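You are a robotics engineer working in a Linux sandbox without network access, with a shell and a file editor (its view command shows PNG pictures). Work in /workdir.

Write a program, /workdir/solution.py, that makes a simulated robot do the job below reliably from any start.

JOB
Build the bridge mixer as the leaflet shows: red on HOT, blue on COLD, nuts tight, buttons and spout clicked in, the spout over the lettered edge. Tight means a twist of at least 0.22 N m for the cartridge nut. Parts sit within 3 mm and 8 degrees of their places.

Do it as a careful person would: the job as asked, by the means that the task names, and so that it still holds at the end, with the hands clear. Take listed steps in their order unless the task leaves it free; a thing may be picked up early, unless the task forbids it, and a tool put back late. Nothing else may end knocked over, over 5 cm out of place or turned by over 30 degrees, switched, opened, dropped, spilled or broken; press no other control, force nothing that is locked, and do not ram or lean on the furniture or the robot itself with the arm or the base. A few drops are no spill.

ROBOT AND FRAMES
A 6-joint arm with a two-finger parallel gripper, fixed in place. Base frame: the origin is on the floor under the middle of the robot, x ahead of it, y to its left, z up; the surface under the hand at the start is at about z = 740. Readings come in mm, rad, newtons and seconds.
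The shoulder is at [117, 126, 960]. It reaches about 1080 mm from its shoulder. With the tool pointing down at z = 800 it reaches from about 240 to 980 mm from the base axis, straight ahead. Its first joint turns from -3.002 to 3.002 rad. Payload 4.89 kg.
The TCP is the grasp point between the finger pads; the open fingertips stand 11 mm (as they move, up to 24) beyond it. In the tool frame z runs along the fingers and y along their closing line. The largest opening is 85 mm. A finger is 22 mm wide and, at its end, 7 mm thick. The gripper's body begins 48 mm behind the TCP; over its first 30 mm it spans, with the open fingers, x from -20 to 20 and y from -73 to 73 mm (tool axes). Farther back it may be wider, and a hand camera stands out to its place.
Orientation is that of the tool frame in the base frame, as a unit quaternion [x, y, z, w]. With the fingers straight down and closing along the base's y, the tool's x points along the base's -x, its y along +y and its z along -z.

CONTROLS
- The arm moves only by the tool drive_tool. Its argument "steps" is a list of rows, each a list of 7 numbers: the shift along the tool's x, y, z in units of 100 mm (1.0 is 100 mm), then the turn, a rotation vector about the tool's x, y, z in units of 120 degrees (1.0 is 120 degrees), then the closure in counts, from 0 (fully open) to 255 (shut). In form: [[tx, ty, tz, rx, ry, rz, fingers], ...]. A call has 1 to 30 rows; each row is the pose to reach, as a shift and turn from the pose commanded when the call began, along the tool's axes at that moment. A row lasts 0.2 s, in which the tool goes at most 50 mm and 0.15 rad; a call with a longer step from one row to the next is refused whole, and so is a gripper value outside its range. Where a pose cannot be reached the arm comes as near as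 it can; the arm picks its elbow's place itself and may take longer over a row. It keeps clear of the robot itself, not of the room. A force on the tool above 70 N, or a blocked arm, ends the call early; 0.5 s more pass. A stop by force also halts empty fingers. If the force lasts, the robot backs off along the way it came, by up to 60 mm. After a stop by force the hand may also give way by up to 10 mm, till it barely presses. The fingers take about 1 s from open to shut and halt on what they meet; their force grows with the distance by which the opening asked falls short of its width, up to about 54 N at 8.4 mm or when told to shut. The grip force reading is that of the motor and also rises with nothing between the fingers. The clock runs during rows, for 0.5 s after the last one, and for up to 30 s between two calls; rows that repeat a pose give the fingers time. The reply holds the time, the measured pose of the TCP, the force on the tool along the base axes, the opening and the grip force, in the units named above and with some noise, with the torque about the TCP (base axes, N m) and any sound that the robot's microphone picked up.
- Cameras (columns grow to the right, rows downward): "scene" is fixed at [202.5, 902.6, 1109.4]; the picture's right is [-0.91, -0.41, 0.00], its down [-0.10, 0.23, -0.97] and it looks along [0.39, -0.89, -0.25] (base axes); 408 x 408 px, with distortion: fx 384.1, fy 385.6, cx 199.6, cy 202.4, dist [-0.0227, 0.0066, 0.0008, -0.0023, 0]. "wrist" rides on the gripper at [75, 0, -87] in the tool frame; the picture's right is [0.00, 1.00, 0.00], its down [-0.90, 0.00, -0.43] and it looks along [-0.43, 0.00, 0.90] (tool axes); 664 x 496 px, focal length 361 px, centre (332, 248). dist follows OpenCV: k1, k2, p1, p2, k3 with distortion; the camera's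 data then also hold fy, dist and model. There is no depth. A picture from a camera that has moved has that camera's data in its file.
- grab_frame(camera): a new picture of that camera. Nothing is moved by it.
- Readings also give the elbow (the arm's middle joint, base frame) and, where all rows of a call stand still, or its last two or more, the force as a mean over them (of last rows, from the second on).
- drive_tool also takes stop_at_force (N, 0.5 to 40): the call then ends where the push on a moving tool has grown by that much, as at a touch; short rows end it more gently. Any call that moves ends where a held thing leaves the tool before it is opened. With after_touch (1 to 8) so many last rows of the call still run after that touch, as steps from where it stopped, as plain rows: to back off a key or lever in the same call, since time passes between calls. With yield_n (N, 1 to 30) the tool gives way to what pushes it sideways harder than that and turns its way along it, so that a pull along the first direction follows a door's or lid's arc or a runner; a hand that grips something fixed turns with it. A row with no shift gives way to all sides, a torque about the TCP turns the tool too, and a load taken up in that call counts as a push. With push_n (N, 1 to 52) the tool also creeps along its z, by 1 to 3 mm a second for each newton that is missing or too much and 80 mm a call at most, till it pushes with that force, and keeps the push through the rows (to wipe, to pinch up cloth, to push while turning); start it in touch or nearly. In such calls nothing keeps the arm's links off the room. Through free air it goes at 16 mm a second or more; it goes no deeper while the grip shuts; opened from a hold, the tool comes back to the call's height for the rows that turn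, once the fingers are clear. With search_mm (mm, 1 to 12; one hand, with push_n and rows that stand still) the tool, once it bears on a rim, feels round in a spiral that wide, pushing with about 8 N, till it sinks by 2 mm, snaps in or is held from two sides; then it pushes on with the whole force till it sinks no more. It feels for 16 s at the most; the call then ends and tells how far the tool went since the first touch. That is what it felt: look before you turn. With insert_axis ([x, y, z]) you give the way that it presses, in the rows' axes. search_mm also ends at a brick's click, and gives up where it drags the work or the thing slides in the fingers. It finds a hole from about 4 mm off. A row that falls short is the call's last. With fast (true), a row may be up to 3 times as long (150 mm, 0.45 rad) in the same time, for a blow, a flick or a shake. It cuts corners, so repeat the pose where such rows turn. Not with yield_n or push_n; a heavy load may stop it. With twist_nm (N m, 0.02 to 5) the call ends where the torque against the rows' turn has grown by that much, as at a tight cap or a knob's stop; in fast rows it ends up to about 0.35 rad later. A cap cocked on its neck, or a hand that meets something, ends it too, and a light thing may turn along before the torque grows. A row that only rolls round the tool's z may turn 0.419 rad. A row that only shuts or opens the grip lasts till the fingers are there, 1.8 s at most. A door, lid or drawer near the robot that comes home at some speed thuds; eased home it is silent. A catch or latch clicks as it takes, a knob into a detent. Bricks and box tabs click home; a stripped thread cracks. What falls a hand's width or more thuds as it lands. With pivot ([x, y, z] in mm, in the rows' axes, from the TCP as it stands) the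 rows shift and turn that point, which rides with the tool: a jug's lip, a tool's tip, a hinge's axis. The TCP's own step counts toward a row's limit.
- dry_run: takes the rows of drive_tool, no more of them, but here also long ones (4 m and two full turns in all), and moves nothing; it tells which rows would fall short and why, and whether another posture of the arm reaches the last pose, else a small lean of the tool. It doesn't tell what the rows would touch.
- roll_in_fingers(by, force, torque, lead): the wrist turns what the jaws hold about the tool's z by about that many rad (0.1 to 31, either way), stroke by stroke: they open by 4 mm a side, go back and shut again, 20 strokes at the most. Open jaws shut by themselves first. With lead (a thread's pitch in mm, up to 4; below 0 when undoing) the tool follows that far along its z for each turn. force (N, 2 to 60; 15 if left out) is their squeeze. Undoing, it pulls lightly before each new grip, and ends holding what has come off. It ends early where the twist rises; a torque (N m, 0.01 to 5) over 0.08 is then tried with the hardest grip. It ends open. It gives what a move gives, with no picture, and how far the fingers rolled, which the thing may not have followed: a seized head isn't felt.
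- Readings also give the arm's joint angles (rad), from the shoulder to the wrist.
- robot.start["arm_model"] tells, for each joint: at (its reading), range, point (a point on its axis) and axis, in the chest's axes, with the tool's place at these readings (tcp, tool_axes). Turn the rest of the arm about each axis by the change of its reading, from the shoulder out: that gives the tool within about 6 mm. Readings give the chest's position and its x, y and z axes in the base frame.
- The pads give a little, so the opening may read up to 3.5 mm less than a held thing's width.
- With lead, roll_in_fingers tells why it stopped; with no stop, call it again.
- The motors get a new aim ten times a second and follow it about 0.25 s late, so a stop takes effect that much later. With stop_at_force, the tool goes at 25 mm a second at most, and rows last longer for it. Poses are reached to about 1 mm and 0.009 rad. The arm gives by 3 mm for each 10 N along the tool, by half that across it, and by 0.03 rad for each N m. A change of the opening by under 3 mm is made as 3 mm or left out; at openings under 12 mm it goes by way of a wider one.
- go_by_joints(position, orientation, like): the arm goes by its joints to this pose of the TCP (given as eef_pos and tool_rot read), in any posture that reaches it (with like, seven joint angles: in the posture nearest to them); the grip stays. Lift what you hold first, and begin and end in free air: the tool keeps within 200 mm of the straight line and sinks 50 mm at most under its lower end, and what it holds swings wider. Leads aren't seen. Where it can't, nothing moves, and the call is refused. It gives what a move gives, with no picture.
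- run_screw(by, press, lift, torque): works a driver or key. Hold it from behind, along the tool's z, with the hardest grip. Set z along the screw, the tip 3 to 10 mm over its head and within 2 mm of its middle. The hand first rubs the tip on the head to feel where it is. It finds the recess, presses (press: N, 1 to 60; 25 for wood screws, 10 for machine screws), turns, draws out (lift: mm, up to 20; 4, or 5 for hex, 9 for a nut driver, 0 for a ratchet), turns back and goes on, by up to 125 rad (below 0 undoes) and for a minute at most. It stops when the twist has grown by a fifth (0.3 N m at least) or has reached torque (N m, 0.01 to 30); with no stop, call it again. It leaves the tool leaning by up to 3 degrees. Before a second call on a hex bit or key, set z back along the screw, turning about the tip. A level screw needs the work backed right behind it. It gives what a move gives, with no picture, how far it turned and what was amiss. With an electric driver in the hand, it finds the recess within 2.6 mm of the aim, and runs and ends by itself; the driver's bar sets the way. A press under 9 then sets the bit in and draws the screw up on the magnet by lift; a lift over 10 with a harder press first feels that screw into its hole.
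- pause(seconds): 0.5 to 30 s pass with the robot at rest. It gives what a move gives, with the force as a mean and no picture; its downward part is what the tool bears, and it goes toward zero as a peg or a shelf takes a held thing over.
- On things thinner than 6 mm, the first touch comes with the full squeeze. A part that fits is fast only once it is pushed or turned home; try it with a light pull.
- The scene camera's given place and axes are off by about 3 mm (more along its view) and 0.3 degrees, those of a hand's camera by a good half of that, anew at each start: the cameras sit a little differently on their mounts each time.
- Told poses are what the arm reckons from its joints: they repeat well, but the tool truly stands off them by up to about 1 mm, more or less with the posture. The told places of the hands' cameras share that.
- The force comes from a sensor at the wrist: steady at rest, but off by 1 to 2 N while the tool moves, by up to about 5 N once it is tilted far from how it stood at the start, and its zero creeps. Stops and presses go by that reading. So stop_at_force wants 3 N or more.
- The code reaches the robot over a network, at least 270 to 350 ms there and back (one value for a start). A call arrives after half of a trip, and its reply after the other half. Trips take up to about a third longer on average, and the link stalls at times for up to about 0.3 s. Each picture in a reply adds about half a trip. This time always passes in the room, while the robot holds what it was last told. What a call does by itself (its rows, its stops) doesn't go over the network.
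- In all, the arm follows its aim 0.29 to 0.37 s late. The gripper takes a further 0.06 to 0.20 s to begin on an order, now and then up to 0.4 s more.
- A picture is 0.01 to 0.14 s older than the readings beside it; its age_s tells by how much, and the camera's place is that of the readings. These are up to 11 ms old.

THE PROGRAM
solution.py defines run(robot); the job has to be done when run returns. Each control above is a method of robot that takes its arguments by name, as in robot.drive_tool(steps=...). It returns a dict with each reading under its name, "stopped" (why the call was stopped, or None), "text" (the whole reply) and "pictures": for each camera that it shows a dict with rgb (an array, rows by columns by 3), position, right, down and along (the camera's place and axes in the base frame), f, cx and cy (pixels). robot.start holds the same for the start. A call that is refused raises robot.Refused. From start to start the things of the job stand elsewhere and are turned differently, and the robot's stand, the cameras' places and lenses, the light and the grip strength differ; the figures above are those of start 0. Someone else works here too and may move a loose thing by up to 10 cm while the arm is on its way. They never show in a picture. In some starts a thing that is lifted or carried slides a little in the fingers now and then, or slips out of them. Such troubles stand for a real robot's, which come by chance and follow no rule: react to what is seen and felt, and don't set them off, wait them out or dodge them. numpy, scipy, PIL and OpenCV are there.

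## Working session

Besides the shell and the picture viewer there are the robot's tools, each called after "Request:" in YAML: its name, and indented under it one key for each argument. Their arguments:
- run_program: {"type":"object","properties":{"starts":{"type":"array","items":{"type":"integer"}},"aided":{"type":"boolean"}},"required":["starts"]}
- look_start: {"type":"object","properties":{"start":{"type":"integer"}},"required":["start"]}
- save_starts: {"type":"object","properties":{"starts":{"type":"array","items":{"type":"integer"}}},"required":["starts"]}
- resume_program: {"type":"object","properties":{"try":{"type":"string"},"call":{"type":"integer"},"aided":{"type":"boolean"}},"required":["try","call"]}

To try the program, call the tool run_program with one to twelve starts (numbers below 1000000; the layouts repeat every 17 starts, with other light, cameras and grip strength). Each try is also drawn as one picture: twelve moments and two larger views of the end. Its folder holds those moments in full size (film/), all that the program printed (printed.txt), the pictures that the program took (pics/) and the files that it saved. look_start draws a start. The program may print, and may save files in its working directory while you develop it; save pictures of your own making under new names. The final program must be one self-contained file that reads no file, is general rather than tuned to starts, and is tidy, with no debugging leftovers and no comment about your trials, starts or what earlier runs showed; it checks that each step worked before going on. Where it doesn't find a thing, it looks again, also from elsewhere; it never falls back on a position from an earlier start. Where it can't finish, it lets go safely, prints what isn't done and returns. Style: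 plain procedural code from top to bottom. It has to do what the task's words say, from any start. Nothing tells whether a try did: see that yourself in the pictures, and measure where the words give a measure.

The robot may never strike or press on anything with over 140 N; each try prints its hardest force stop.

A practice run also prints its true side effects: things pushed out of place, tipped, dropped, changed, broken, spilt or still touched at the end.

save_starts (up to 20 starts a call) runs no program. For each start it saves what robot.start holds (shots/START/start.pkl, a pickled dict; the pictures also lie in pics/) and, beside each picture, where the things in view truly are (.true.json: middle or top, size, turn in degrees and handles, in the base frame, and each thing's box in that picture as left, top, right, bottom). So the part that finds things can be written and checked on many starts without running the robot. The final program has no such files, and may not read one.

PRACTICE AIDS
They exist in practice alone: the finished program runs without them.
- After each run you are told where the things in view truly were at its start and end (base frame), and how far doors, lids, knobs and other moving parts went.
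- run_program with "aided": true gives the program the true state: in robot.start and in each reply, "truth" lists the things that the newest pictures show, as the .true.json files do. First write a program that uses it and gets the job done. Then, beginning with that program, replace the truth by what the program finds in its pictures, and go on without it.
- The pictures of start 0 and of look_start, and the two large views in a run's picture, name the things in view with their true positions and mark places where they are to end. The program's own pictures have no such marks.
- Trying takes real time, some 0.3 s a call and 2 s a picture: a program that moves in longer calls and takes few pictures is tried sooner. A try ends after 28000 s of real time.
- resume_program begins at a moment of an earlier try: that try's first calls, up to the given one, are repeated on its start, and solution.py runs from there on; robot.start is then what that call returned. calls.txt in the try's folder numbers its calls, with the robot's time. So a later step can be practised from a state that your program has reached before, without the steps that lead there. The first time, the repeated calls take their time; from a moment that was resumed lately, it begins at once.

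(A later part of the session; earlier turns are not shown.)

```bash
cd /workdir; ls; wc -l solution.py dev/*.py; cat dev/lg.sh; cat dev/p6_work.py
```

```text
dev
pics
runs
shots
solution.py
start0
  1640 solution.py
    68 dev/base0.py
    12 dev/build.py
    36 dev/cal.py
    35 dev/collect.py
    63 dev/debug.py
    56 dev/dv.py
    12 dev/f1.py
     8 dev/ld.py
    15 dev/mont.py
   258 dev/p1_models.py
   222 dev/p2_vision.py
   201 dev/p2b_search.py
   135 dev/p3_arm.py
   240 dev/p4_plan.py
   183 dev/p5_look.py
   338 dev/p6_work.py
    27 dev/pl.py
    14 dev/rp.py
    14 dev/sv.py
  3577 total
#!/bin/bash
grep -v " KEY " runs/$1/log.txt | sed -E 's/stopped in row ([0-9]+): the force on the tool changed.*/F\1/; s/stopped in row ([0-9]+): the torque grew.*/T\1/; s/; the commanded pose.*//' | cut -c1-200
# ---------------------------------------------------------------- carrying parts

def still_held(item):
    return arm.width > item.grip_width - 3.5


def pick(item, grasp, views):
    """Take a part and lift it off its place."""
    arm.grip = closure(grasp.opening)
    travel(backed(item.where @ grasp.tool, BACK_OFF))
    view = look()
    where = levelled(item, refine(item.model, item.where, views + [view], (4, 3, 2, 2)), views + [view])[1]
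    note_fit("near", item, where, quality(item.model, where, [view]), quality(item.model, where, views))
    require(quality(item.model, where, [view]) > 0.4 * quality(item.model, where, views), "it has been moved")
    item.where = where
    tool = item.where @ grasp.tool
    go(backed(tool, BACK_OFF - 8), tool, stop_at_force=6)
    short = apply(np.linalg.inv(arm.tool), tool[:3, 3])
    note("in", short, arm.reply["stopped"])
    if np.linalg.norm(short) < 3:
        set_grip(SHUT)
    note("width", arm.width, grasp.width)
    if not -3.5 < arm.width - grasp.width < (1.4 if grasp.direct and "cartridge" in item.name else 3.5):
        set_grip(closure(grasp.opening))
        go(backed(tool, BACK_OFF))
        raise RuntimeError("the grasp missed")
    forget(item)
    item.in_hand, item.grip_width, item.taken_at = pose(short * [1, 0, 1]) @ np.linalg.inv(grasp.tool), arm.width, tool
    scene.held.append(item)
    stopped = go(shifted(arm.aim, 35 * Z), stop_at_force=40)
    require(not stopped and still_held(item), "it did not come up")


def check_hold(item):
    """Measure how the part sits in the fingers, where it may have slid. Returns the view."""
    view = look()
    require(still_held(item), "it slipped out")
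    model, axes, centre = item.model, arm.tool[:3, :3], middle(item)
    firm = refine(model, item.where, [view], (3, 2, 2), (0.3, 0.1, 0.3, 0.003, 0.01, 0.01), axes)
    rotations = [turn(axes[:, 1], angle) @ item.where[:3, :3] for angle in span(-0.4, 0.4, 0.09)]
    guesses = scan(model, rotations, lambda _: centre + grid(span(-6, 6, 1), (0,), span(-6, 12, 1)) @ axes.T, [view], 0.8)
    guesses = guesses[:3] + [shifted(item.where, -drop * Z) for drop in (0, 2, 4, 6, 9, 12)]
    slid = [refine(model, where, [view], (4, 3, 2, 2), (1, 0.1, 1, 0.003, 0.05, 0.03), axes) for where in guesses]

    def merit(where):
        shift, twist = apart(where, firm)
        return quality(model, where, [view]) / (1 if where is firm else 1.2 + min(0.06 * shift + twist, 0.7))
    note_hold(item, view, firm, max(slid, key=merit), merit)
    item.where = max([firm] + slid, key=merit)
    item.in_hand = np.linalg.inv(arm.tool) @ item.where
    return view


def tool_for(item, goal):
    return goal @ np.linalg.inv(item.in_hand)


def present_grasp(item):
    return SimpleNamespace(tool=np.linalg.inv(item.in_hand), width=item.grip_width)


def let_go(item):
    """Open the fingers and draw them back along themselves."""
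    where = arm.tool @ item.in_hand
    set_grip(closure(item.grip_width + 11))
    forget(item)
    item.where = where
    go(backed(arm.aim, BACK_OFF))


def set_down(item, goal):
    """Lower the held part until it touches down, and leave it there."""
    travel(tool_for(item, shifted(goal, 30 * Z)))
    tool = tool_for(item, goal)
    check_hold(item)
    if room(tool_for(item, goal), solid_hand(arm.width), surroundings()) > 0:
        tool = tool_for(item, goal)
    go(shifted(tool, 22 * Z), shifted(tool, -4 * Z), stop_at_force=4)
    note("set down", (arm.tool @ item.in_hand)[:3, 3] - goal[:3, 3], arm.reply["stopped"])
    let_go(item)
    scene.loose.append(item)


def free_hand():
    """After a trouble, put down what is still held, or look for what was lost."""
    for item in list(scene.held):
        if still_held(item):
            go(shifted(arm.aim, np.clip(scene.base[2, 3] + STEM_TOP + 15 - lowest(arm.aim), 1, 80) * Z), stop_at_force=30)
        look()
        if still_held(item):
            grasp, obstacles = present_grasp(item), surroundings()
            found = placing(grasp, parking_poses(item, grasp, free_spots(item, obstacles)), obstacles, 1)
            set_down(item, found[1] if found else item.taken_at @ item.in_hand)
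        else:
            forget(item)
            set_grip(closure(50))
            search_round(middle(item))


# ---------------------------------------------------------------- fitting parts

CLICK_FORCE, TIGHT = 50, 0.34


def foot(item):
    """Height of the held part's foot over the board."""
    return (arm.tool @ item.in_hand)[2, 3] - scene.base[2, 3]


def straight_down():
    """The direction of gravity along the tool's axes."""
    return [*map(float, -arm.aim[2, :3])]


def line_up(item, goal):
    """Bring the held part over its socket, and measure both there. Returns where the part is to go."""
    kind = PARTS[item.name]
    height = (kind.top + HOVER - kind.release) * Z
    travel(tool_for(item, shifted(goal, height)))
    for _ in range(3):
        view = check_hold(item)
        base = refine(scene.shapes["base"], scene.base, [view], (4, 3, 2, 2), (1, 1, 0.01, *LEVEL, 1e-3))
        note("base shift", base[:3, 3] - scene.base[:3, 3], match(scene.shapes["base"], base, [view])[0])
        measured = shifted(goal, base[:3, 3] - scene.base[:3, 3])
        hover = tool_for(item, shifted(measured, height))
        shift, twist = apart(arm.aim, hover)
        if shift < 3 and twist < 0.06:
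            break
        require(placing(present_grasp(item), [(0, measured)], surroundings(), 0.1), "it slid too far in the fingers")
        require(not go(hover), "the hand was stopped over the mixer")
    return measured


def lower(item, goal):
    """Lower the held part into its socket, feeling for the opening if it bears on a rim."""
    kind = PARTS[item.name]
    above = tool_for(item, shifted(goal, (kind.top + 4 - kind.release) * Z))
    go(above, stop_at_force=6)
    note("above", (arm.tool[:3, 3] - above[:3, 3]))
    arm.aim = arm.tool
    go(above, stop_at_force=6)
    overtravel = 0 if kind.release - kind.seat > 10 else 2.5 + 0.3 * kind.push
    for _ in range(3):
        go(shifted(arm.aim, (tool_for(item, goal)[2, 3] - overtravel - arm.aim[2, 3]) * Z), stop_at_force=kind.push)
        note("lowered", foot(item) - kind.release, (arm.tool @ item.in_hand)[:2, 3] - goal[:2, 3], arm.force, arm.reply["stopped"])
        if still_held(item) and foot(item) > kind.release + kind.slack:
            drive([arm.aim] * 3, push_n=max(kind.push, 9), search_mm=3, insert_axis=straight_down())
            note("searched", foot(item) - kind.release, (arm.tool @ item.in_hand)[:2, 3] - goal[:2, 3])
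        require(still_held(item), "it slipped out")
        if foot(item) < kind.release + kind.slack:
            return
    raise RuntimeError("it does not go in")


def press_home():
    """Push straight down, harder step by step, until a click is heard or the force is ample; then ease off."""
    for force in (25, CLICK_FORCE):
        if not arm.clicked:
            drive([arm.aim] * 8, push_n=force, insert_axis=straight_down())
            note("pressed", arm.tool[:3, 3], arm.force, arm.clicked)
    go(arm.tool)


def click_button(button):
    """Press a button home with the shut fingertips."""
    top = apply(button.where, (0, 0, 13 + finger_reach(0)))
    rotation = swing(arm.aim[:3, 2], -Z) @ arm.aim[:3, :3]
    go(pose(top + 25 * Z, rotation))
    set_grip(SHUT)
    if go(pose(top - 6 * Z, rotation), stop_at_force=5):
        press_home()
    go(pose(top + 30 * Z, rotation))
    set_grip(closure(45))


def rolled(centre, roll):
    """The upright tool pose at this point in which the last joint stands at this angle."""
    return pose(centre, turn(Z, posture(pose(centre, DOWN)).roll - roll) @ DOWN)


def twist(angle, step, **options):
    """Roll the tool about its axis, in rows of this step."""
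    turns = np.linspace(0, angle, max(1, int(np.ceil(abs(angle) / step))) + 1)[1:]
    return drive([arm.aim @ pose(rotation=turn(Z, a)) for a in turns], **options)


def tighten(nut):
    """Run a nut down its three turns with a light grip, then tighten it slowly. Returns whether it got tight."""
    width = PARTS["nut"].holds[0].width
    centre = np.array([*nut.where[:2, 3], scene.base[2, 3] + 69.5 + finger_reach(width)])
    arm.grip = closure(width + 10)
    blocked = go(rolled(centre + 30 * Z, arm.roll), rolled(centre, arm.roll), stop_at_force=8)
    quick, tight = 3, False
    for _ in range(0 if blocked else 12):
        twist(-ROLL_LIMIT - arm.roll, 0.41)
        go(rolled(centre, -ROLL_LIMIT))
        set_grip(closure(width - 3) if quick else SHUT)
        if quick:
            quick = 0 if twist(2 * ROLL_LIMIT, 0.41, twist_nm=0.15, push_n=4) else quick - 1
        else:
            tight = "torque" in (twist(1.79, 0.06, twist_nm=TIGHT, push_n=4) or "")
        note("stroke", quick, arm.roll + ROLL_LIMIT, arm.reply["torque"][2], arm.tool[:3, 3] - centre, arm.reply["finger_force"], arm.reply["stopped"])
        set_grip(closure(width + 10))
        if tight:
            break
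    go(rolled(centre + 55 * Z, arm.roll))
    return tight


def limiter_is_in(socket):
    """Whether green shows down in the bore from straight above, and none above the neck."""
    for view in views_of([(apply(socket, NECK * Z), 170, (0, -0.47), 0)]):
        def greenness(radius, height):
            points = apply(socket, np.array(circle(radius, height))[:, :3])
            red, green, blue = lookup(view.tone, project(view, points)[0]).T
            return green - (red + blue) / 2
        inside, outside = greenness(6, PARTS["limiter"].seat + 17), greenness(16, SHOULDER)
        note("green", np.percentile(inside, [10, 50, 90]) * 100, np.percentile(outside, [10, 50, 90]) * 100)
        return np.percentile(inside, 70) > np.median(outside) + 0.1
    return False


def along_socket(item, socket, views):
    """The best fit of a part along its socket's axis: its quality and its pose."""
    kind, model = PARTS[item.name], item.model
    rotation = swing(item.where[:3, 2], Z) @ item.where[:3, :3]
    guesses = [pose(apply(socket, height * Z), rotation) for height in np.arange(kind.seat - 2, kind.top + 3, 2)]
    guesses = guesses[1:2] + sorted(guesses, key=lambda where: -quality(model, where, views))[:3]
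    fits = [refine(model, where, views, (4, 3, 2, 2), (0.3, 0.3, 0.3, 0.01, 0.01, 0.1)) for where in guesses]
    return max(((quality(model, where, views), where) for where in fits), key=lambda fit: fit[0])


def confirm(item, socket):
    """See that a part sits in its place. One that does not counts as loose again, or as lost."""
    kind = PARTS[item.name]
    if item.name == "limiter":
        item.where = socket @ pose(kind.seat * Z)
        if limiter_is_in(socket):
            return True
        forget(item)
        return False
    views = [look()]
    for closer in (True, False):
        fit, where = along_socket(item, socket, views)
        local = np.linalg.inv(socket) @ where
        turned = np.arctan2(local[1, 0], local[0, 0]) * kind.turns
        askew = abs(np.arctan2(np.sin(turned), np.cos(turned))) / kind.turns if item.name in ("handle", "spout") else 0
        note_fit("sits", item, where, fit, local[:3, 3] - kind.seat * Z, np.degrees(tilt(local)), np.degrees(askew))
        if fit > 0.22 and np.linalg.norm(local[:3, 3] - kind.seat * Z) < 2.9 and max(tilt(local), askew) < 0.12:
            item.where = where
            return True
        if closer:
            views += close_views(item)
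    forget(item)
    if fit > 0.22:
        item.where = where
        scene.loose.append(item)
    return False


def fit_part(item, grasp, socket):
    """Put the held part in its place, and make it fast where it has to be."""
    goal = line_up(item, grasp.goal)
    arm.clicked = False
    lower(item, goal)
    if item.name == "spout":
        press_home()
    let_go(item)
    scene.fitted.append(item)
    fast = True
    if item.name == "nut":
        fast = tighten(item)
    elif "button" in item.name or item.name == "spout":
        if not arm.clicked and item.name != "spout":
            click_button(item)
        fast = arm.clicked
    require(confirm(item, socket), "it does not sit in its place")
    if not fast:
        forget(item)
        scene.loose.append(item)
        raise RuntimeError("it is not fast")


# ---------------------------------------------------------------- the job

HOT, COLD, MIDDLE, GUIDE = (0, SPACING, 0), (0, -SPACING, 0), (0, 0, 0), (GUIDE_X, 0, 0)
STEPS = (("red cartridge", HOT), ("blue cartridge", COLD), ("nut", HOT), ("nut", COLD), ("shroud", HOT), ("shroud", COLD),
         ("handle", HOT), ("handle", COLD), ("red button", HOT), ("blue button", COLD),
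         ("limiter", MIDDLE), ("ring", MIDDLE), ("lift rod", GUIDE), ("spout", MIDDLE))


def do_step(name, socket):
    """Find, fetch and fit one part, trying again after a trouble. Returns whether it is done."""
    for attempt in range(1, 10):
        try:
            free_hand()
            item, views = locate(name, socket, attempt)
            grasp = choose_grasp(item, socket)
            require(grasp, "it cannot be grasped where it is")
            note_grasp(item, grasp)
            pick(item, grasp, views)
            if grasp.direct:
                fit_part(item, grasp, socket)
                return True
            set_down(item, grasp.goal)
        except (RuntimeError, arm.robot.Refused) as trouble:
            print(f"{name}: {trouble}")
            note("TROUBLE", trouble)
    return False


def stand_clear():
    """Put down whatever is still held, and lift the open hand away."""
    try:
        free_hand()
    except RuntimeError:
        for item in list(scene.held):
            go(shifted(arm.aim, (scene.base[2, 3] + TABLE - lowest(arm.aim)) * Z), stop_at_force=4)
            let_go(item)
    go(drawn_in(shifted(arm.aim, max(BOARD_TOP + 280 - arm.aim[2, 3], 1) * Z)))
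    set_grip(OPEN)


def run(robot):
    start_arm(robot)
    vars(scene).update(shapes=build_shapes(), base=None, fixed=[], loose=[], fitted=[], held=[])
    left = list(STEPS)
    try:
        find_mixer()
        survey(0)
    except RuntimeError as trouble:
        print(f"looking round: {trouble}")
    while scene.fixed and left and do_step(left[0][0], scene.base @ pose(left[0][1])):
        note("===== done", left[0][0])
        left.pop(0)
    stand_clear()
    print("Not done: " + ", ".join(name for name, _ in left) if left else "The mixer is built.")
    note_end()
```

```bash
cd /workdir; cat dev/p3_arm.py dev/p4_plan.py
```

```text
# ---------------------------------------------------------------- the arm

DOWN = np.diag([-1.0, 1.0, -1.0])
CAMERA = pose((75, 0, -87), turn(Y, -0.4437) @ turn(Z, np.pi / 2))
UPPER_ARM, FOREARM, SIDE_STEP, WRIST_STEP, HAND_LENGTH = 425.0, 392.2, 134.0, 100.0, 242.0
ROLL_LIMIT, OPEN, SHUT, FULL_WIDTH = 2.95, 0, 255, 85.3

arm = SimpleNamespace()


def start_arm(robot):
    arm.robot, arm.grip, arm.mount_error, arm.clicked = robot, OPEN, pose(), False
    arm.shoulder = np.array(robot.start["chest position"], float) + robot.start["arm_model"]["point"][0]
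    take_reading(robot.start)
    arm.aim = arm.tool


def take_reading(reply):
    arm.reply = reply
    arm.tool = pose(reply["eef_pos"], Rotation.from_quat(reply["tool_rot"]).as_matrix())
    arm.width, arm.roll = reply["grip_width"], reply["joint angles"][-1]
    arm.force = np.array(reply["contact_force"], float)
    arm.clicked |= any(sound in str(reply.get("heard")) for sound in ("snap", "click"))


def posture(tool):
    """Reach to spare, first and last joint angle, and the places of the wrist's joints and the elbow."""
    wrist = tool[:3, 3] - HAND_LENGTH * tool[:3, 2] - arm.shoulder
    radius = max(np.hypot(wrist[0], wrist[1]), SIDE_STEP + 1)
    heading = np.arctan2(wrist[1], wrist[0]) - np.arcsin(SIDE_STEP / radius)
    ahead, left = turn(Z, heading)[:, :2].T
    link = np.cross(tool[:3, 2], left)
    inner = wrist - WRIST_STEP * unit(link)
    end = inner - SIDE_STEP * left
    length = np.linalg.norm(end)
    rise = np.arctan2(end[2], end @ ahead) + np.arccos(
        np.clip((UPPER_ARM ** 2 + length ** 2 - FOREARM ** 2) / (2 * UPPER_ARM * length), -1, 1))
    elbow = UPPER_ARM * (np.cos(rise) * ahead + np.sin(rise) * Z)
    spare = min(UPPER_ARM + FOREARM - 6 - length, length - 230, radius - 270, 500 * (np.linalg.norm(link) - 0.4))
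    roll = np.arctan2(left @ tool[:3, 0], left @ tool[:3, 1])
    return SimpleNamespace(spare=spare, heading=heading, roll=roll,
                           joints=arm.shoulder + np.array([wrist, inner, end, elbow]))


def within_reach(tool, margin=0):
    stance = posture(tool)
    return stance.spare > margin and abs(stance.roll) < ROLL_LIMIT


def drawn_in(tool):
    """The pose, drawn toward the shoulder as far as is needed to reach it."""
    inward = unit((arm.shoulder - tool[:3, 3]) * [1, 1, 0])
    far = np.linalg.norm((tool[:3, 3] - arm.shoulder)[:2]) > 600
    for distance in range(0, 200, 10):
        moved = shifted(tool, inward * distance * (1 if far else -1))
        if posture(moved).spare > 2:
            return moved
    return tool


def lean_and_yaw(rotation):
    lean = swing(-Z, rotation[:, 2])
    return rotvec(lean), rotvec(lean.T @ rotation @ DOWN)[2]


def between(start, end, step=45.0, angle=0.135):
    """Poses along the straight way, turning the way round that the last joint allows."""
    (lean0, yaw0), (lean1, yaw1) = lean_and_yaw(start[:3, :3]), lean_and_yaw(end[:3, :3])
    first, last = posture(start), posture(end)
    by_joints = last.heading - first.heading - last.roll + first.roll
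    yaw = yaw1 - yaw0 + 2 * np.pi * np.round((by_joints - yaw1 + yaw0) / (2 * np.pi))
    shift = end[:3, 3] - start[:3, 3]
    count = int(np.ceil(max(np.linalg.norm(shift) / step, (abs(yaw) + np.linalg.norm(lean1 - lean0)) / angle, 1e-3)))
    return [pose(start[:3, 3] + s * shift, turn(lean0 + s * (lean1 - lean0), 1) @ turn(Z, yaw0 + s * yaw) @ DOWN)
            for s in np.arange(1, count + 1) / count]


def drive(poses, **options):
    """Send poses as rows, and keep track of the pose that is commanded. Returns why it stopped, or None."""
    for first in range(0, len(poses), 30):
        batch = poses[first:first + 30]
        steps = [np.linalg.inv(arm.aim) @ p for p in batch]
        rows = [[*map(float, s[:3, 3] / 100), *map(float, rotvec(s[:3, :3]) / np.radians(120)), arm.grip] for s in steps]
        take_reading(arm.robot.drive_tool(steps=rows, **options))
        note_reply(options)
        along = arm.tool[:3, 2]
        eased = shifted(arm.tool, -0.15 * (arm.force + along * (along @ arm.force)) * (np.linalg.norm(arm.force) > 5))
        shift, twist = apart(eased, batch[-1])
        arm.aim = eased if arm.reply["stopped"] or "push_n" in options or shift > 2.5 or twist > 0.02 else batch[-1]
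        if arm.reply["stopped"]:
            return arm.reply["stopped"]
    return None


def go(*stops, brisk=False, **options):
    """Move through these poses in straight lines. Returns why it stopped, or None."""
    poses = []
    for start, end in zip((arm.aim, *stops), stops):
        leg = between(start, end, 70, 0.3) if brisk else between(start, end)
        if brisk:
            leg[-1:] = between([start, *leg][-2], end, 35, 0.15)
        poses += leg + [end] * (len(leg) > 1)
    return drive(poses, **options, **({"fast": True} if brisk else {}))


def closure(width):
    return int(np.clip(round(3 * (FULL_WIDTH - width)), OPEN, SHUT))


def set_grip(counts):
    arm.grip = counts
    drive([arm.aim])


def look():
    """Take a picture with the hand at rest in free air, which also tells just where the hand has settled."""
    reply = arm.robot.grab_frame(camera="wrist")
    picture = reply["pictures"]["wrist"]
    arm.aim = arm.tool = told_camera(picture) @ np.linalg.inv(CAMERA)
    for item in scene.held:
        item.where = arm.tool @ item.in_hand
    note_picture(picture, reply)
    return make_view(picture, arm.tool, arm.width, arm.mount_error)


def backed(tool, distance):
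    return shifted(tool, -distance * tool[:3, 2])


def viewpoint(target, distance, pixel, rotation):
    """The tool pose from which the target shows this far off the picture's middle, in focal lengths."""
    ray = rotation @ CAMERA[:3, :3] @ unit(np.array([*pixel, 1.0]))
    return pose(target - distance * ray - rotation @ CAMERA[:3, 3], rotation)


# ---------------------------------------------------------------- keeping clear

CAMERA_BOXES = np.array([((35, -20, -126), (104, 20, -76)), ((-60, -24, -120), (-30, 24, -76))], float)
CORNERS = grid((0, 1), (0, 1), (0, 1))
PLENTY = 20.0


def surface(item):
    return apply(item.where, np.vstack([item.model.skin[:, :3], item.model.edges[:, :3]]))


def surroundings(skip=None):
    """Points on everything that the hand could meet, apart from the part in it."""
    rim = np.array(block((*BOARD_HALF, 1), (0, 0, 0))["edges"])[:, :3]
    things = [item for item in scene.fixed + scene.fitted + scene.loose if item is not skip]
    return cKDTree(np.vstack([apply(scene.base, rim[rim[:, 2] > 0.5] + (BOARD_X, 0, -1)), *map(surface, things)]))


def solid_hand(width, back=0):
    """The hand's boxes, drawn out backward to cover the way that it comes in."""
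    boxes = np.vstack([hand_boxes(width), CAMERA_BOXES])
    boxes[:, 0, 2] -= back
    return boxes


def hand_corners(tool, boxes):
    return apply(tool, (boxes[:, :1] + CORNERS * (boxes[:, 1:] - boxes[:, :1])).reshape(-1, 3))


def distance_to(points, tool, boxes):
    local = (points - tool[:3, 3]) @ tool[:3, :3]
    local = local[((local > boxes[:, 0].min(0) - PLENTY) & (local < boxes[:, 1].max(0) + PLENTY)).all(1)]
    outside = np.maximum(np.maximum(boxes[:, :1] - local, local - boxes[:, 1:]), 0)
    return np.sqrt((outside ** 2).sum(2).min(initial=PLENTY ** 2))


def room(tool, boxes, obstacles):
    """The least gap that the hand and the arm leave to the floor and the obstacles, up to PLENTY."""
    corners = hand_corners(tool, boxes)
    least = (corners[:, 2] - floor_height(corners)).min() + 0.5
    if least <= 0:
        return least
    joints = np.vstack([apply(tool, (0, 0, -185)), posture(tool).joints])
    links = np.vstack([np.linspace(a, b, 5) for a, b in zip(joints, joints[1:])])
    least = min(least, obstacles.query(links, distance_upper_bound=90)[0].min() - 64, links[:, 2].min() - scene.base[2, 3] - 70)
    return min(least, distance_to(obstacles.data, tool, boxes))


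def part_room(item, where, obstacles):
    return min(obstacles.query(apply(where, item.model.hull), distance_upper_bound=60)[0].min(), 60)


def lowest(tool):
    """Height of the lowest point of the hand and of what it holds."""
    points = [hand_corners(tool, solid_hand(arm.width))] + [apply(tool @ item.in_hand, item.model.hull) for item in scene.held]
    return np.vstack(points)[:, 2].min()


def route_to(goal):
    """Stops on a clear way up, across and down to the goal; None if there is no such way."""
    obstacles, boxes, start = surroundings(), solid_hand(arm.width), arm.aim
    home = pose(apply(scene.base, (-140, 0, 0)), DOWN)

    def raised(tool, height):
        return drawn_in(shifted(tool, Z * max(0, height - lowest(tool))))

    def clear(first, last, margin, carried):
        return all(posture(tool).spare > -3 and room(tool, boxes, obstacles) > margin
                   and all(part_room(item, tool @ item.in_hand, obstacles) > margin for item in carried)
                   for tool in between(first, last, 20, 0.2))
    for height in scene.base[2, 3] + np.array([88, 115, 145, 180, 230, 290]):
        for detour in ([], [home]):
            stops = [raised(tool, height) for tool in (start, *detour, goal)]
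            if (all(clear(a, b, 10, scene.held) for a, b in zip(stops, stops[1:]))
                    and clear(start, stops[0], 0.5, []) and clear(stops[-1], goal, 1, scene.held)):
                return stops + [goal]
    return None


# ---------------------------------------------------------------- choosing a grasp

def hold(width, tips, end, flats=None, frame=pose()):
    """A stretch of a part that can be pinched.

    It has a width, heights for the fingertips, a height at which it ends and, if it is not round, the turn of its flats.
    """
    return SimpleNamespace(width=width, tips=tips, end=end, flats=flats, frame=frame)


def part(*holds, top, seat, release=None, turns=24, pitch=16, push=6, slack=2.5):
    """How a kind of part is handled. The first hold serves to fit it, the others only to move it.

    top, seat, release: heights over the board of what it goes onto, of its foot in the end, and when it is let go.
    turns: in how many turns about its axis it fits. pitch: the most slant of the hand to that axis, in degrees.
    push, slack: the force at which lowering it stops, and how far short of its release that may happen.
    """
    return SimpleNamespace(holds=holds, top=top, seat=seat, release=release or seat, turns=turns, pitch=pitch, push=push,
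                           slack=slack)


STEM_TOP = 118.0
CARTRIDGE = part(hold(8, (49,), 63.6, flats=0), hold(14.6, (31,), 45.5), top=NECK, seat=48, turns=4, push=20)
BUTTON = part(hold(21, (2.5,), 10.6), top=STEM_TOP, seat=112.5, push=12)
PARTS = {
    "red cartridge": CARTRIDGE,
    "blue cartridge": CARTRIDGE,
    "nut": part(hold(34, (3, 6), 16.2), top=STEM_TOP, seat=63, release=67.5),
    "shroud": part(hold(42, (6, 3, 11), 22), top=STEM_TOP, seat=58),
    "handle": part(hold(36, (3, 5.5), 9.5, flats=np.pi / 4), hold(58, (3, 5.5), 9.5, flats=0),
                   *(hold(12, (14,), 29, frame=pose(9 * Z, swing(Z, way))) for way in (X, Y, -X, -Y)),
                   top=STEM_TOP, seat=94, turns=4, pitch=8),
    "red button": BUTTON,
    "blue button": BUTTON,
    "limiter": part(hold(18, (8.5, 2.5), 16.6), top=NECK, seat=31.5, release=67.5),
    "ring": part(hold(35.6, (4, 7), 16), top=NECK, seat=58),
    "lift rod": part(hold(13.8, (68,), 81), top=GUIDE_TOP, seat=PLATE, pitch=76),
    "spout": part(hold(17.7, (54, 42, 66, 30), 95), hold(20.8, (59,), 76.5, frame=pose(-2 * BEND * X)),
                  *(hold(19.5, (-11,), 11, frame=on_bend(a) @ pose(-0.9 * X)) for a in np.radians([40, 75, 110, 135, 160])),
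                  top=NECK, seat=NECK - COLLAR, turns=1, pitch=76, push=20, slack=6),
}
BACK_OFF, HOVER, SPARE_OPENINGS = 45.0, 20.0, (16, 10, 6)


def grasps(item, direct):
    """Ways to pinch a part, the cheapest first: each has a tool pose in the part's frame, a width and a cost."""
    kind, found = PARTS[item.name], []
    for number, stretch in enumerate(kind.holds[:1] if direct else kind.holds):
        up = (item.where @ stretch.frame)[2, :3]
        level = np.arctan2(up[1], up[0]) if up[2] < 0.995 else -np.arctan2(item.where[1, 0], item.where[0, 0])
        ways = level + np.arange(24) * np.pi / 12 if stretch.flats is None else stretch.flats + np.arange(4) * np.pi / 2
        for way, pitch in grid(ways, np.radians(np.arange(-135, 136, 7.5))):
            if abs(pitch) > np.radians(kind.pitch if direct else 135) or abs(up @ (-np.sin(way), np.cos(way), 0)) > 0.65:
                continue
            about = turn(Z, way)
            rotation = about @ turn(Y, pitch) @ DOWN
            lean = np.arccos(np.clip(-up @ rotation[:, 2], -1, 1))
            for (rank, low), past in product(enumerate(stretch.tips), (11, 8.5, 6.5, 4)):
                across, height = past - 11 * abs(np.cos(pitch)), low + 11 * abs(np.sin(pitch))
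                if lean < 1.15 and max(low, height - across * min(abs(np.tan(pitch)), 10)) < stretch.end - 3.5:
                    tip = about @ (-np.copysign(across, pitch), 0, height)
                    cost = ((5 if direct else 2) * abs(pitch) + 2 * lean + 3 * abs(up @ rotation[:, 1])
                            + 0.7 * rank + (11 - past) / 2 + min(number, 2))
                    tool = stretch.frame @ pose(tip - finger_reach(stretch.width) * rotation[:, 2], rotation)
                    found.append(SimpleNamespace(tool=tool, width=stretch.width, cost=cost))
    return sorted(found, key=lambda grasp: grasp.cost)


def pick_cost(item, grasp, obstacles, margin):
    """How awkward a grasp is to take, and the opening to come in with; None if it cannot be taken."""
    tool = item.where @ grasp.tool
    if not all(within_reach(near, 2) for near in (tool, shifted(tool, 35 * Z), backed(tool, BACK_OFF))):
        return None
    shut, skin = room(tool, solid_hand(grasp.width), obstacles), surface(item)
    if shut < margin or distance_to(skin, tool, solid_hand(grasp.width + 3.6)) <= 0:
        return None
    for spare in SPARE_OPENINGS:
        boxes = solid_hand(grasp.width + spare, BACK_OFF)
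        gap_left = min(room(tool, boxes, obstacles), 2 * distance_to(skin, tool, boxes))
        if gap_left > margin:
            return 8 / gap_left + 3 / shut + (16 - spare) / 5 + abs(posture(tool).roll) / 6, grasp.width + spare
    return None


def placing(grasp, goals, obstacles, margin, limit=np.inf):
    """The best of the (cost, pose) goals at which the hand can let the part go: (cost, pose), or None."""
    best = None
    for cost, goal in goals:
        tool = goal @ grasp.tool
        cost += abs(posture(tool).roll) / 6
        if cost + 0.5 > limit or not all(within_reach(near, 8) for near in (tool, shifted(tool, 80 * Z), backed(tool, BACK_OFF))):
            continue
        gap_left = room(tool, solid_hand(grasp.width + 1), obstacles)
        if gap_left > margin:
            gap_left = min(room(tool, solid_hand(grasp.width + 10, BACK_OFF), obstacles),
                           room(shifted(tool, 25 * Z), solid_hand(grasp.width), obstacles))
        if gap_left > margin and cost + 8 / gap_left < limit:
            best, limit = (cost + 8 / gap_left, goal), cost + 8 / gap_left - 0.3
    return best


def seats(item, socket):
    """The poses in which a part may be let go at its socket, as goals."""
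    kind = PARTS[item.name]
    return [(0, socket @ pose(kind.release * Z, turn(Z, 2 * np.pi * k / kind.turns))) for k in range(kind.turns)]


def free_spots(item, obstacles):
    """A few level, roomy spots within easy reach."""
    spots = apply(scene.base, grid(np.arange(-260, 160, 20), np.arange(-320, 321, 20), (0,)))
    spots[:, 2] = floor_height(spots)
    ring = np.array(circle(item.model.radius + 12, 0))[:, :3]
    spots = spots[(floor_height(spots[:, None] + ring) == spots[:, 2:]).all(1) & (spots[:, 2] <= scene.base[2, 3])]
    gaps = obstacles.query(spots + 25 * Z)[0] - item.model.radius
    reach = np.linalg.norm((spots - arm.shoulder)[:, :2], axis=1)
    way = np.linalg.norm(spots - middle(item), axis=1)
    costs = 130 / gaps.clip(1, 80) + abs(reach - 550) / 150 + way / 400 + 5 * (way < 60) * (tilt(item.where) > 1)
    chosen = []
    for spot in spots[np.argsort(costs)]:
        if len(chosen) < 3 and all(np.linalg.norm(spot - other) > 120 for other in chosen):
            chosen.append(spot)
    return chosen


def parking_poses(item, grasp, spots):
    """Poses in which to set a part down so that it is easier to take, as goals: upright, or else lying within reach."""
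    way = np.arctan2(-grasp.tool[0, 1], grasp.tool[1, 1])
    attitudes = [] if item.name in ("spout", "lift rod") else [(0, turn(Z, -way))]
    if tilt(item.where) > 1:
        attitudes += [(8, item.where[:3, :3])]
    if tilt(item.where) > 2:
        attitudes += [(4, turn(Y, np.pi / 2) @ turn(Z, spin)) for spin in (-way, np.pi - way)]
    goals = []
    for (rank, spot), (cost, attitude), heading in product(enumerate(spots), attitudes, np.arange(12) * np.pi / 6):
        rotation = turn(Z, heading) @ attitude
        goal = pose(at_rest(item.model, rotation, spot[None])[0] - rotation @ item.model.middle, rotation)
        sunk = max(spot[2] + 1.5 - hand_corners(goal @ grasp.tool, solid_hand(grasp.width + 1))[:, 2].min(), 0)
        outward = rotation[:2, 2] @ unit((spot - arm.shoulder)[:2])
        if sunk < (6 if cost else 1):
            goals.append((cost + 0.5 * rank + sunk + (3 * abs(outward + 0.4) if cost else 0), shifted(goal, sunk * Z)))
    return sorted(goals, key=lambda goal: goal[0])


def choose_grasp(item, socket):
    """The best grasp, with its opening and goal: one that serves to fit the part or else to set it down better."""
    obstacles = surroundings(item)
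    for margin, direct in product((1.8, 0.3), (True, False)):
        best, least, spots = None, np.inf, [] if direct else free_spots(item, obstacles)
        for grasp in grasps(item, direct):
            taking = grasp.cost + 1.5 < least and pick_cost(item, grasp, obstacles, margin)
            if taking and grasp.cost + taking[0] + 0.5 < least:
                goals = seats(item, socket) if direct else parking_poses(item, grasp, spots)
                leaving = placing(grasp, goals, obstacles, 1.2, least - grasp.cost - taking[0])
                if leaving:
                    best, least = grasp, grasp.cost + taking[0] + leaving[0]
                    best.opening, best.goal, best.direct = taking[1], leaving[1], direct
        if best:
            return best
    return None
```

```bash
cd /workdir; cat dev/p5_look.py dev/debug.py dev/build.py
```

```text
# ---------------------------------------------------------------- looking around

BOARD_TOP = 752.0


def require(condition, trouble):
    if not condition:
        raise RuntimeError(trouble)


def travel(goal):
    stops = route_to(goal)
    require(stops, "there is no clear way")
    stopped = go(*stops, brisk=not scene.held)
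    require(not stopped, stopped)


def stand(target, distance, pixel, yaw=0):
    """A clear pose within reach from which the target shows at this pixel; None if there is none."""
    obstacles, boxes = surroundings(), solid_hand(arm.width)
    heading = np.arctan2(*(target - arm.shoulder)[1::-1])
    for farther, turned, lean in product((1, 1.15, 1.35, 1.6), (yaw, yaw - 0.6, yaw + 0.6), (0, 12, 24, 36, -15)):
        rotation = turn(Z, heading) @ turn(Y, -np.radians(lean)) @ turn(Z, turned) @ DOWN
        tool = viewpoint(target, distance * farther, pixel, rotation)
        if within_reach(tool, 3) and room(tool, boxes, obstacles) > 18:
            return tool
    return None


def views_of(shots):
    """Pictures for those of the (target, distance, pixel, yaw) shots that can be taken."""
    views = []
    for shot in shots:
        tool = stand(*shot)
        if tool is not None and route_to(tool):
            travel(tool)
            views.append(look())
    return views


def blobs(view, colour):
    _, _, sizes, centres = cv2.connectedComponentsWithStats(((view.colours == colour) & view.free).astype(np.uint8))
    return centres[1:][sizes[1:, 4] >= 12]


def spot_base(view):
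    """The mixer's base, found by its red and blue dots; None if it does not show."""
    model, fits = scene.shapes["base"], [(FAIR_FIT, None)]
    for hot, cold in product(*(on_plane(view, blobs(view, colour), BOARD_TOP + PLATE) for colour in (RED, BLUE))):
        if abs(np.linalg.norm(hot - cold) - 2 * SPACING) < 12:
            rotation = turn(Z, np.arctan2(*(cold - hot)[:2] * [1, -1]))
            guess = pose((hot + cold) / 2 - rotation @ (DOT_X, 0, PLATE), rotation)
            where = refine(model, guess, [view], slack=(8, 8, 8, *LEVEL, 0.1))
            fits.append((match(model, where, [view])[0], where))
    return max(fits, key=lambda fit: fit[0])[1]


def calibrate(views):
    """Fit the base's pose and the error of the camera's mount together, to views from several sides."""
    prior, gone = np.diag(np.array([10, 10, 10, *LEVEL, 0.1, 2, 2, 2, 0.005, 0.005, 0.005]) ** -2.0), np.zeros(12)
    for reach in (12, 10, 8, 6, 4, 3, 2, 2):
        equations = []
        for view in views:
            points, slopes, offsets, weights = edge_equations(scene.shapes["base"], scene.base, view, reach)
            axes, eye = view.camera[:3, :3], view.camera[:3, 3]
            rows = np.c_[slopes, np.cross(points - scene.base[:3, 3], slopes), -slopes @ axes, np.cross(eye - points, slopes) @ axes]
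            equations.append((rows, offsets, weights))
        step = solve(*map(np.concatenate, zip(*equations)), prior, -gone, reach)
        scene.base, gone = nudged(scene.base, step[:6], scene.base[:3, 3]), gone + step
        correction = pose(step[6:9], turn(step[9:], 1))
        arm.mount_error = arm.mount_error @ correction
        for view in views:
            view.camera = view.camera @ correction


def fit_leaflet(views, shifts, reaches):
    """Move the leaflet's stand to where it fits the views best, trying it at these shifts."""
    stand_ = scene.fixed[-1]
    fits = [refine(stand_.model, stand_.where @ pose(shift), views, reaches, (9, 9, 0.01, *LEVEL, 0.1)) for shift in shifts]
    stand_.where = max(fits, key=lambda where: match(stand_.model, where, views)[0])


def find_mixer():
    """Find the base and what stands fixed round it, and calibrate the camera on it."""
    for spot in ((700, 50), (650, -200), (650, 300), (500, 50), (700, 50)):
        go(viewpoint(np.array([*spot, BOARD_TOP + 18]), 470, (0, -0.25), DOWN), brisk=True)
        scene.base = spot_base(look())
        if scene.base is not None:
            break
    require(scene.base is not None, "the mixer's base is not to be seen")
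    views = []
    for yaw, lean, distance in ((2.1, 0, 250), (1, 25, 270), (0, 0, 300), (0, -15, 240), (-1, 25, 270), (-2.1, 0, 250), (0, 0, 420)):
        rotation = turn(Z, yaw) @ turn(Y, -np.radians(lean)) @ DOWN
        stopped = go(drawn_in(viewpoint(apply(scene.base, 60 * Z), distance, (0, -0.2), rotation)), brisk=True)
        require(not stopped, stopped)
        views.append(look())
    calibrate(views)
    require(match(scene.shapes["base"], scene.base, views)[0] > FAIR_FIT, "the mixer's base cannot be measured")
    scene.fixed = [thing("base", scene.base)] + [thing("holder", scene.base @ where, model) for model, where in holders()]
    scene.fixed.append(thing("leaflet", scene.base @ pose((240, 0, TABLE))))
    fit_leaflet(views, grid((-10, 10), np.arange(-72, 73, 12), (0,)), (14, 10, 6, 4, 2))
    note("base", scene.base[:3, 3], "mount", arm.mount_error[:3, 3], "leaflet", scene.fixed[-1].where[:3, 3])


def survey(round_):
    """Look over the whole table for the parts that are not accounted for; later rounds look wider and from elsewhere."""
    xs, ys = ((-150, 40, 220), np.arange(-420, 441, 215)) if round_ == 0 else ((-280, -110, 60, 220), np.arange(-500, 501, 200))
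    spots = [apply(scene.base, (x, y, 0)) for row, x in enumerate(xs) for y in ys[::(-1) ** row]]
    views = views_of([(spot, 330, (0, -0.22), 0.8 * np.sin(2 * round_)) for spot in spots])
    fit_leaflet(views[-2 * len(ys):], grid((-8, -3, 3), np.arange(-12, 13, 3), (0,)), (4, 3, 2))
    take_stock(views, apply(scene.base, (40, 10, 0)), (300, 530) if round_ == 0 else (420, 640))
    note_stock()


def search_round(spot):
    """Look for the parts that are not accounted for, near a spot."""
    spot = np.array([*spot[:2], floor_height(spot)])
    shots = [(spot + shift, 300, (0, -0.25), 0) for shift in grid((-45, 45), (-70, 70), (0,))[[0, 1, 3, 2]]]
    take_stock(views_of(shots), spot, (160, 170))
    note_stock()


def levelled(item, where, views):
    """The better of a fit and of its like that stands upright on the floor: its quality and its pose."""
    fit = quality(item.model, where, views), where
    if tilt(where) < 0.2 and where[2, 3] < floor_height(where[:3, 3]) + 5:
        rotation = swing(where[:3, 2], Z) @ where[:3, :3]
        place = at_rest(item.model, rotation, apply(where, item.model.middle)[None])[0]
        upright = refine(item.model, pose(place - rotation @ item.model.middle, rotation), views, (3, 2, 2), (3, 3, 0.1, *LEVEL, 0.2))
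        if quality(item.model, upright, views) > fit[0] - 0.04:
            return quality(item.model, upright, views), upright
    return fit


def squared(item, views):
    """A cartridge's pose, turned about its axis so that the square of its stem fits."""
    fits = [refine(item.model, item.where @ pose(rotation=turn(Z, spin)), views, (2, 2), (0.05, 0.05, 0.05, *LEVEL, 0.1), item.where[:3, :3])
            for spin in span(0, np.pi / 2, 0.13)]
    return max(fits, key=lambda where: match(item.model, where, views)[0])


def close_views(item):
    return views_of([(middle(item), 165 + 1.5 * item.model.radius, pixel, 0) for pixel in ((-0.33, -0.35), (0.33, -0.1))])


def inspect(item):
    """Measure a loose part from near. Returns the views, or None if it is not there."""
    views = close_views(item)
    require(views, "it cannot be looked at")
    kept = polish(item.model, refine(item.model, item.where, views, (9, 7, 5, 4, 3, 2)), views, 8)
    fresh = hunt(item.name, apply(item.where, item.model.mark), views)
    fit, where = levelled(item, max(kept, fresh, key=lambda entry: entry[0])[1], views)
    note_fit("inspect", item, where, kept[0], fresh[0], fit)
    if fit < FAIR_FIT:
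        return None
    item.where = where
    if "cartridge" in item.name:
        item.where = squared(item, views)
    return views


def forget(item):
    for group in (scene.loose, scene.held, scene.fitted):
        group[:] = [other for other in group if other is not item]


def locate(name, socket, round_):
    """The loose part of this kind that is nearest to the socket, freshly measured, and the views of it."""
    if not any(item.name == name for item in scene.loose):
        survey(round_)
    for _ in range(3):
        choice = [item for item in scene.loose if item.name == name]
        if not choice:
            break
        item = min(choice, key=lambda other: np.linalg.norm(middle(other) - socket[:3, 3]))
        views = inspect(item)
        if views:
            return item, views
        forget(item)
        search_round(middle(item))
    raise RuntimeError("it is not to be seen")




import pickle, time
DBG = SimpleNamespace(pics=[], truth=[], t0=time.time(), log=open('log.txt', 'w'), seen=set())
TRUE_NAME = {'nut': 'cartridge nut', 'shroud': 'tap shroud', 'handle': 'cross handle', 'limiter': 'flow limiter', 'ring': 'spout ring', 'spout': 'swan-neck spout'}


def fmt(x):
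    if isinstance(x, (float, np.floating)): return '%.2f' % x
    if isinstance(x, np.ndarray): return '(' + ' '.join('%.1f' % v for v in x.ravel()) + ')'
    return str(x).replace('\n', '|')[:400]


def note(*words):
    DBG.log.write('%4d p%d ' % (arm.reply['clock'], len(DBG.pics)) + ' '.join(map(fmt, words)) + '\n'); DBG.log.flush()


def note_reply(options):
    known = ('clock', 'eef', 'tool_rot', 'contact', 'torque', 'grip_w', 'finger_f', 'joint', 'elbow', 'chest', 'mean force', 'stopped in row', 'joints allow')
    extra = [l for l in arm.reply['text'].split('\n') if not l.startswith(known)]
    if extra: note('TEXT', extra)
    if arm.reply['stopped'] and not {'stop_at_force', 'twist_nm'} & set(options): note('STOP', arm.reply['stopped'], arm.tool[:3, 3])


def note_picture(picture, reply):
    t = reply.get('truth'); t = t['things'] if isinstance(t, dict) else t
    DBG.truth = t or []
    state = {k: [(i.name, i.where, getattr(i, 'in_hand', None)) for i in getattr(scene, k)] for k in ('fixed', 'loose', 'fitted', 'held')}
    DBG.pics.append(dict(meta={k: v for k, v in picture.items() if k != 'rgb'}, jpg=cv2.imencode('.png', picture['rgb'])[1], tool=arm.tool, width=arm.width,
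                         mount=arm.mount_error, base=scene.base, state=state, truth=DBG.truth))
    pickle.dump(DBG.pics[-1], open('v%03d.pkl' % len(DBG.pics), 'wb')); DBG.pics[-1] = None


def true_error(item, where):
    mid = apply(where, item.model.middle)
    c = [t for t in DBG.truth if t['name'] == TRUE_NAME.get(item.name, item.name)]
    if not c: return ''
    t = min(c, key=lambda t: np.linalg.norm(mid - t['centre']))
    yaw = (np.degrees(np.arctan2(where[1, 0], where[0, 0])) - t['yaw'] + 45) % 90 - 45
    return 'ERR%s tilt %d/%d' % (fmt(mid - t['centre']), np.degrees(tilt(where)), t['tilt']) + (' yaw%+d' % yaw if item.name == 'handle' or 'cart' in item.name else '')


def note_fit(tag, item, where, *more):
    note(tag, item.name, *more, 'moved', apply(where, item.model.middle) - middle(item), true_error(item, where))


def note_hold(item, view, firm, slid, merit):
    def rel(w):
        return fmt((apply(w, item.model.middle) - middle(item)) @ arm.tool[:3, :3]) + fmt(np.degrees(rotvec(w[:3, :3] @ item.where[:3, :3].T)) @ arm.tool[:3, :3]) + ' q%.2f' % quality(item.model, w, [view])
    note('hold w%.1f' % arm.width, 'q%.2f' % quality(item.model, item.where, [view]), true_error(item, item.where), 'firm', rel(firm), 'slid', rel(slid), 'SLID' * int(merit(slid) > merit(firm)))


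def note_grasp(item, grasp):
    tool = item.where @ grasp.tool
    note('grasp', 'direct' if grasp.direct else 'PARK', 'w%d p%d l%d o%d' % (grasp.width, np.degrees(np.arccos(np.clip(-grasp.tool[2, 2], -1, 1))), np.degrees(np.arccos(np.clip(-tool[2, 2], -1, 1))), grasp.opening - grasp.width), middle(item))


def note_stock():
    note('stock missing', [n for n in PARTS if missing(n)], 'real %d' % (time.time() - DBG.t0))


def note_end():
    note('end real %d' % (time.time() - DBG.t0))
import sys,re,ast
parts=['p1_models','p2_vision','p2b_search','p3_arm','p4_plan','p5_look','p6_work']
src=''.join(open(f'/workdir/dev/{p}.py').read() for p in parts).rstrip()+'\n'
if 'final' in sys.argv:
    drop=set()
    for n in ast.walk(ast.parse(src)):
        if isinstance(n,ast.Expr) and isinstance(n.value,ast.Call) and getattr(n.value.func,'id','').startswith('note'): drop|=set(range(n.lineno,n.end_lineno+1))
    src=''.join(l for i,l in enumerate(src.splitlines(True),1) if i not in drop)
else:
    src+=open('/workdir/dev/debug.py').read()
    for a in sys.argv[1:]: src+='\n'+open(a).read()
compile(src,'s','exec'); open('/workdir/solution.py','w').write(src); print(len(src.splitlines()),'lines')
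```

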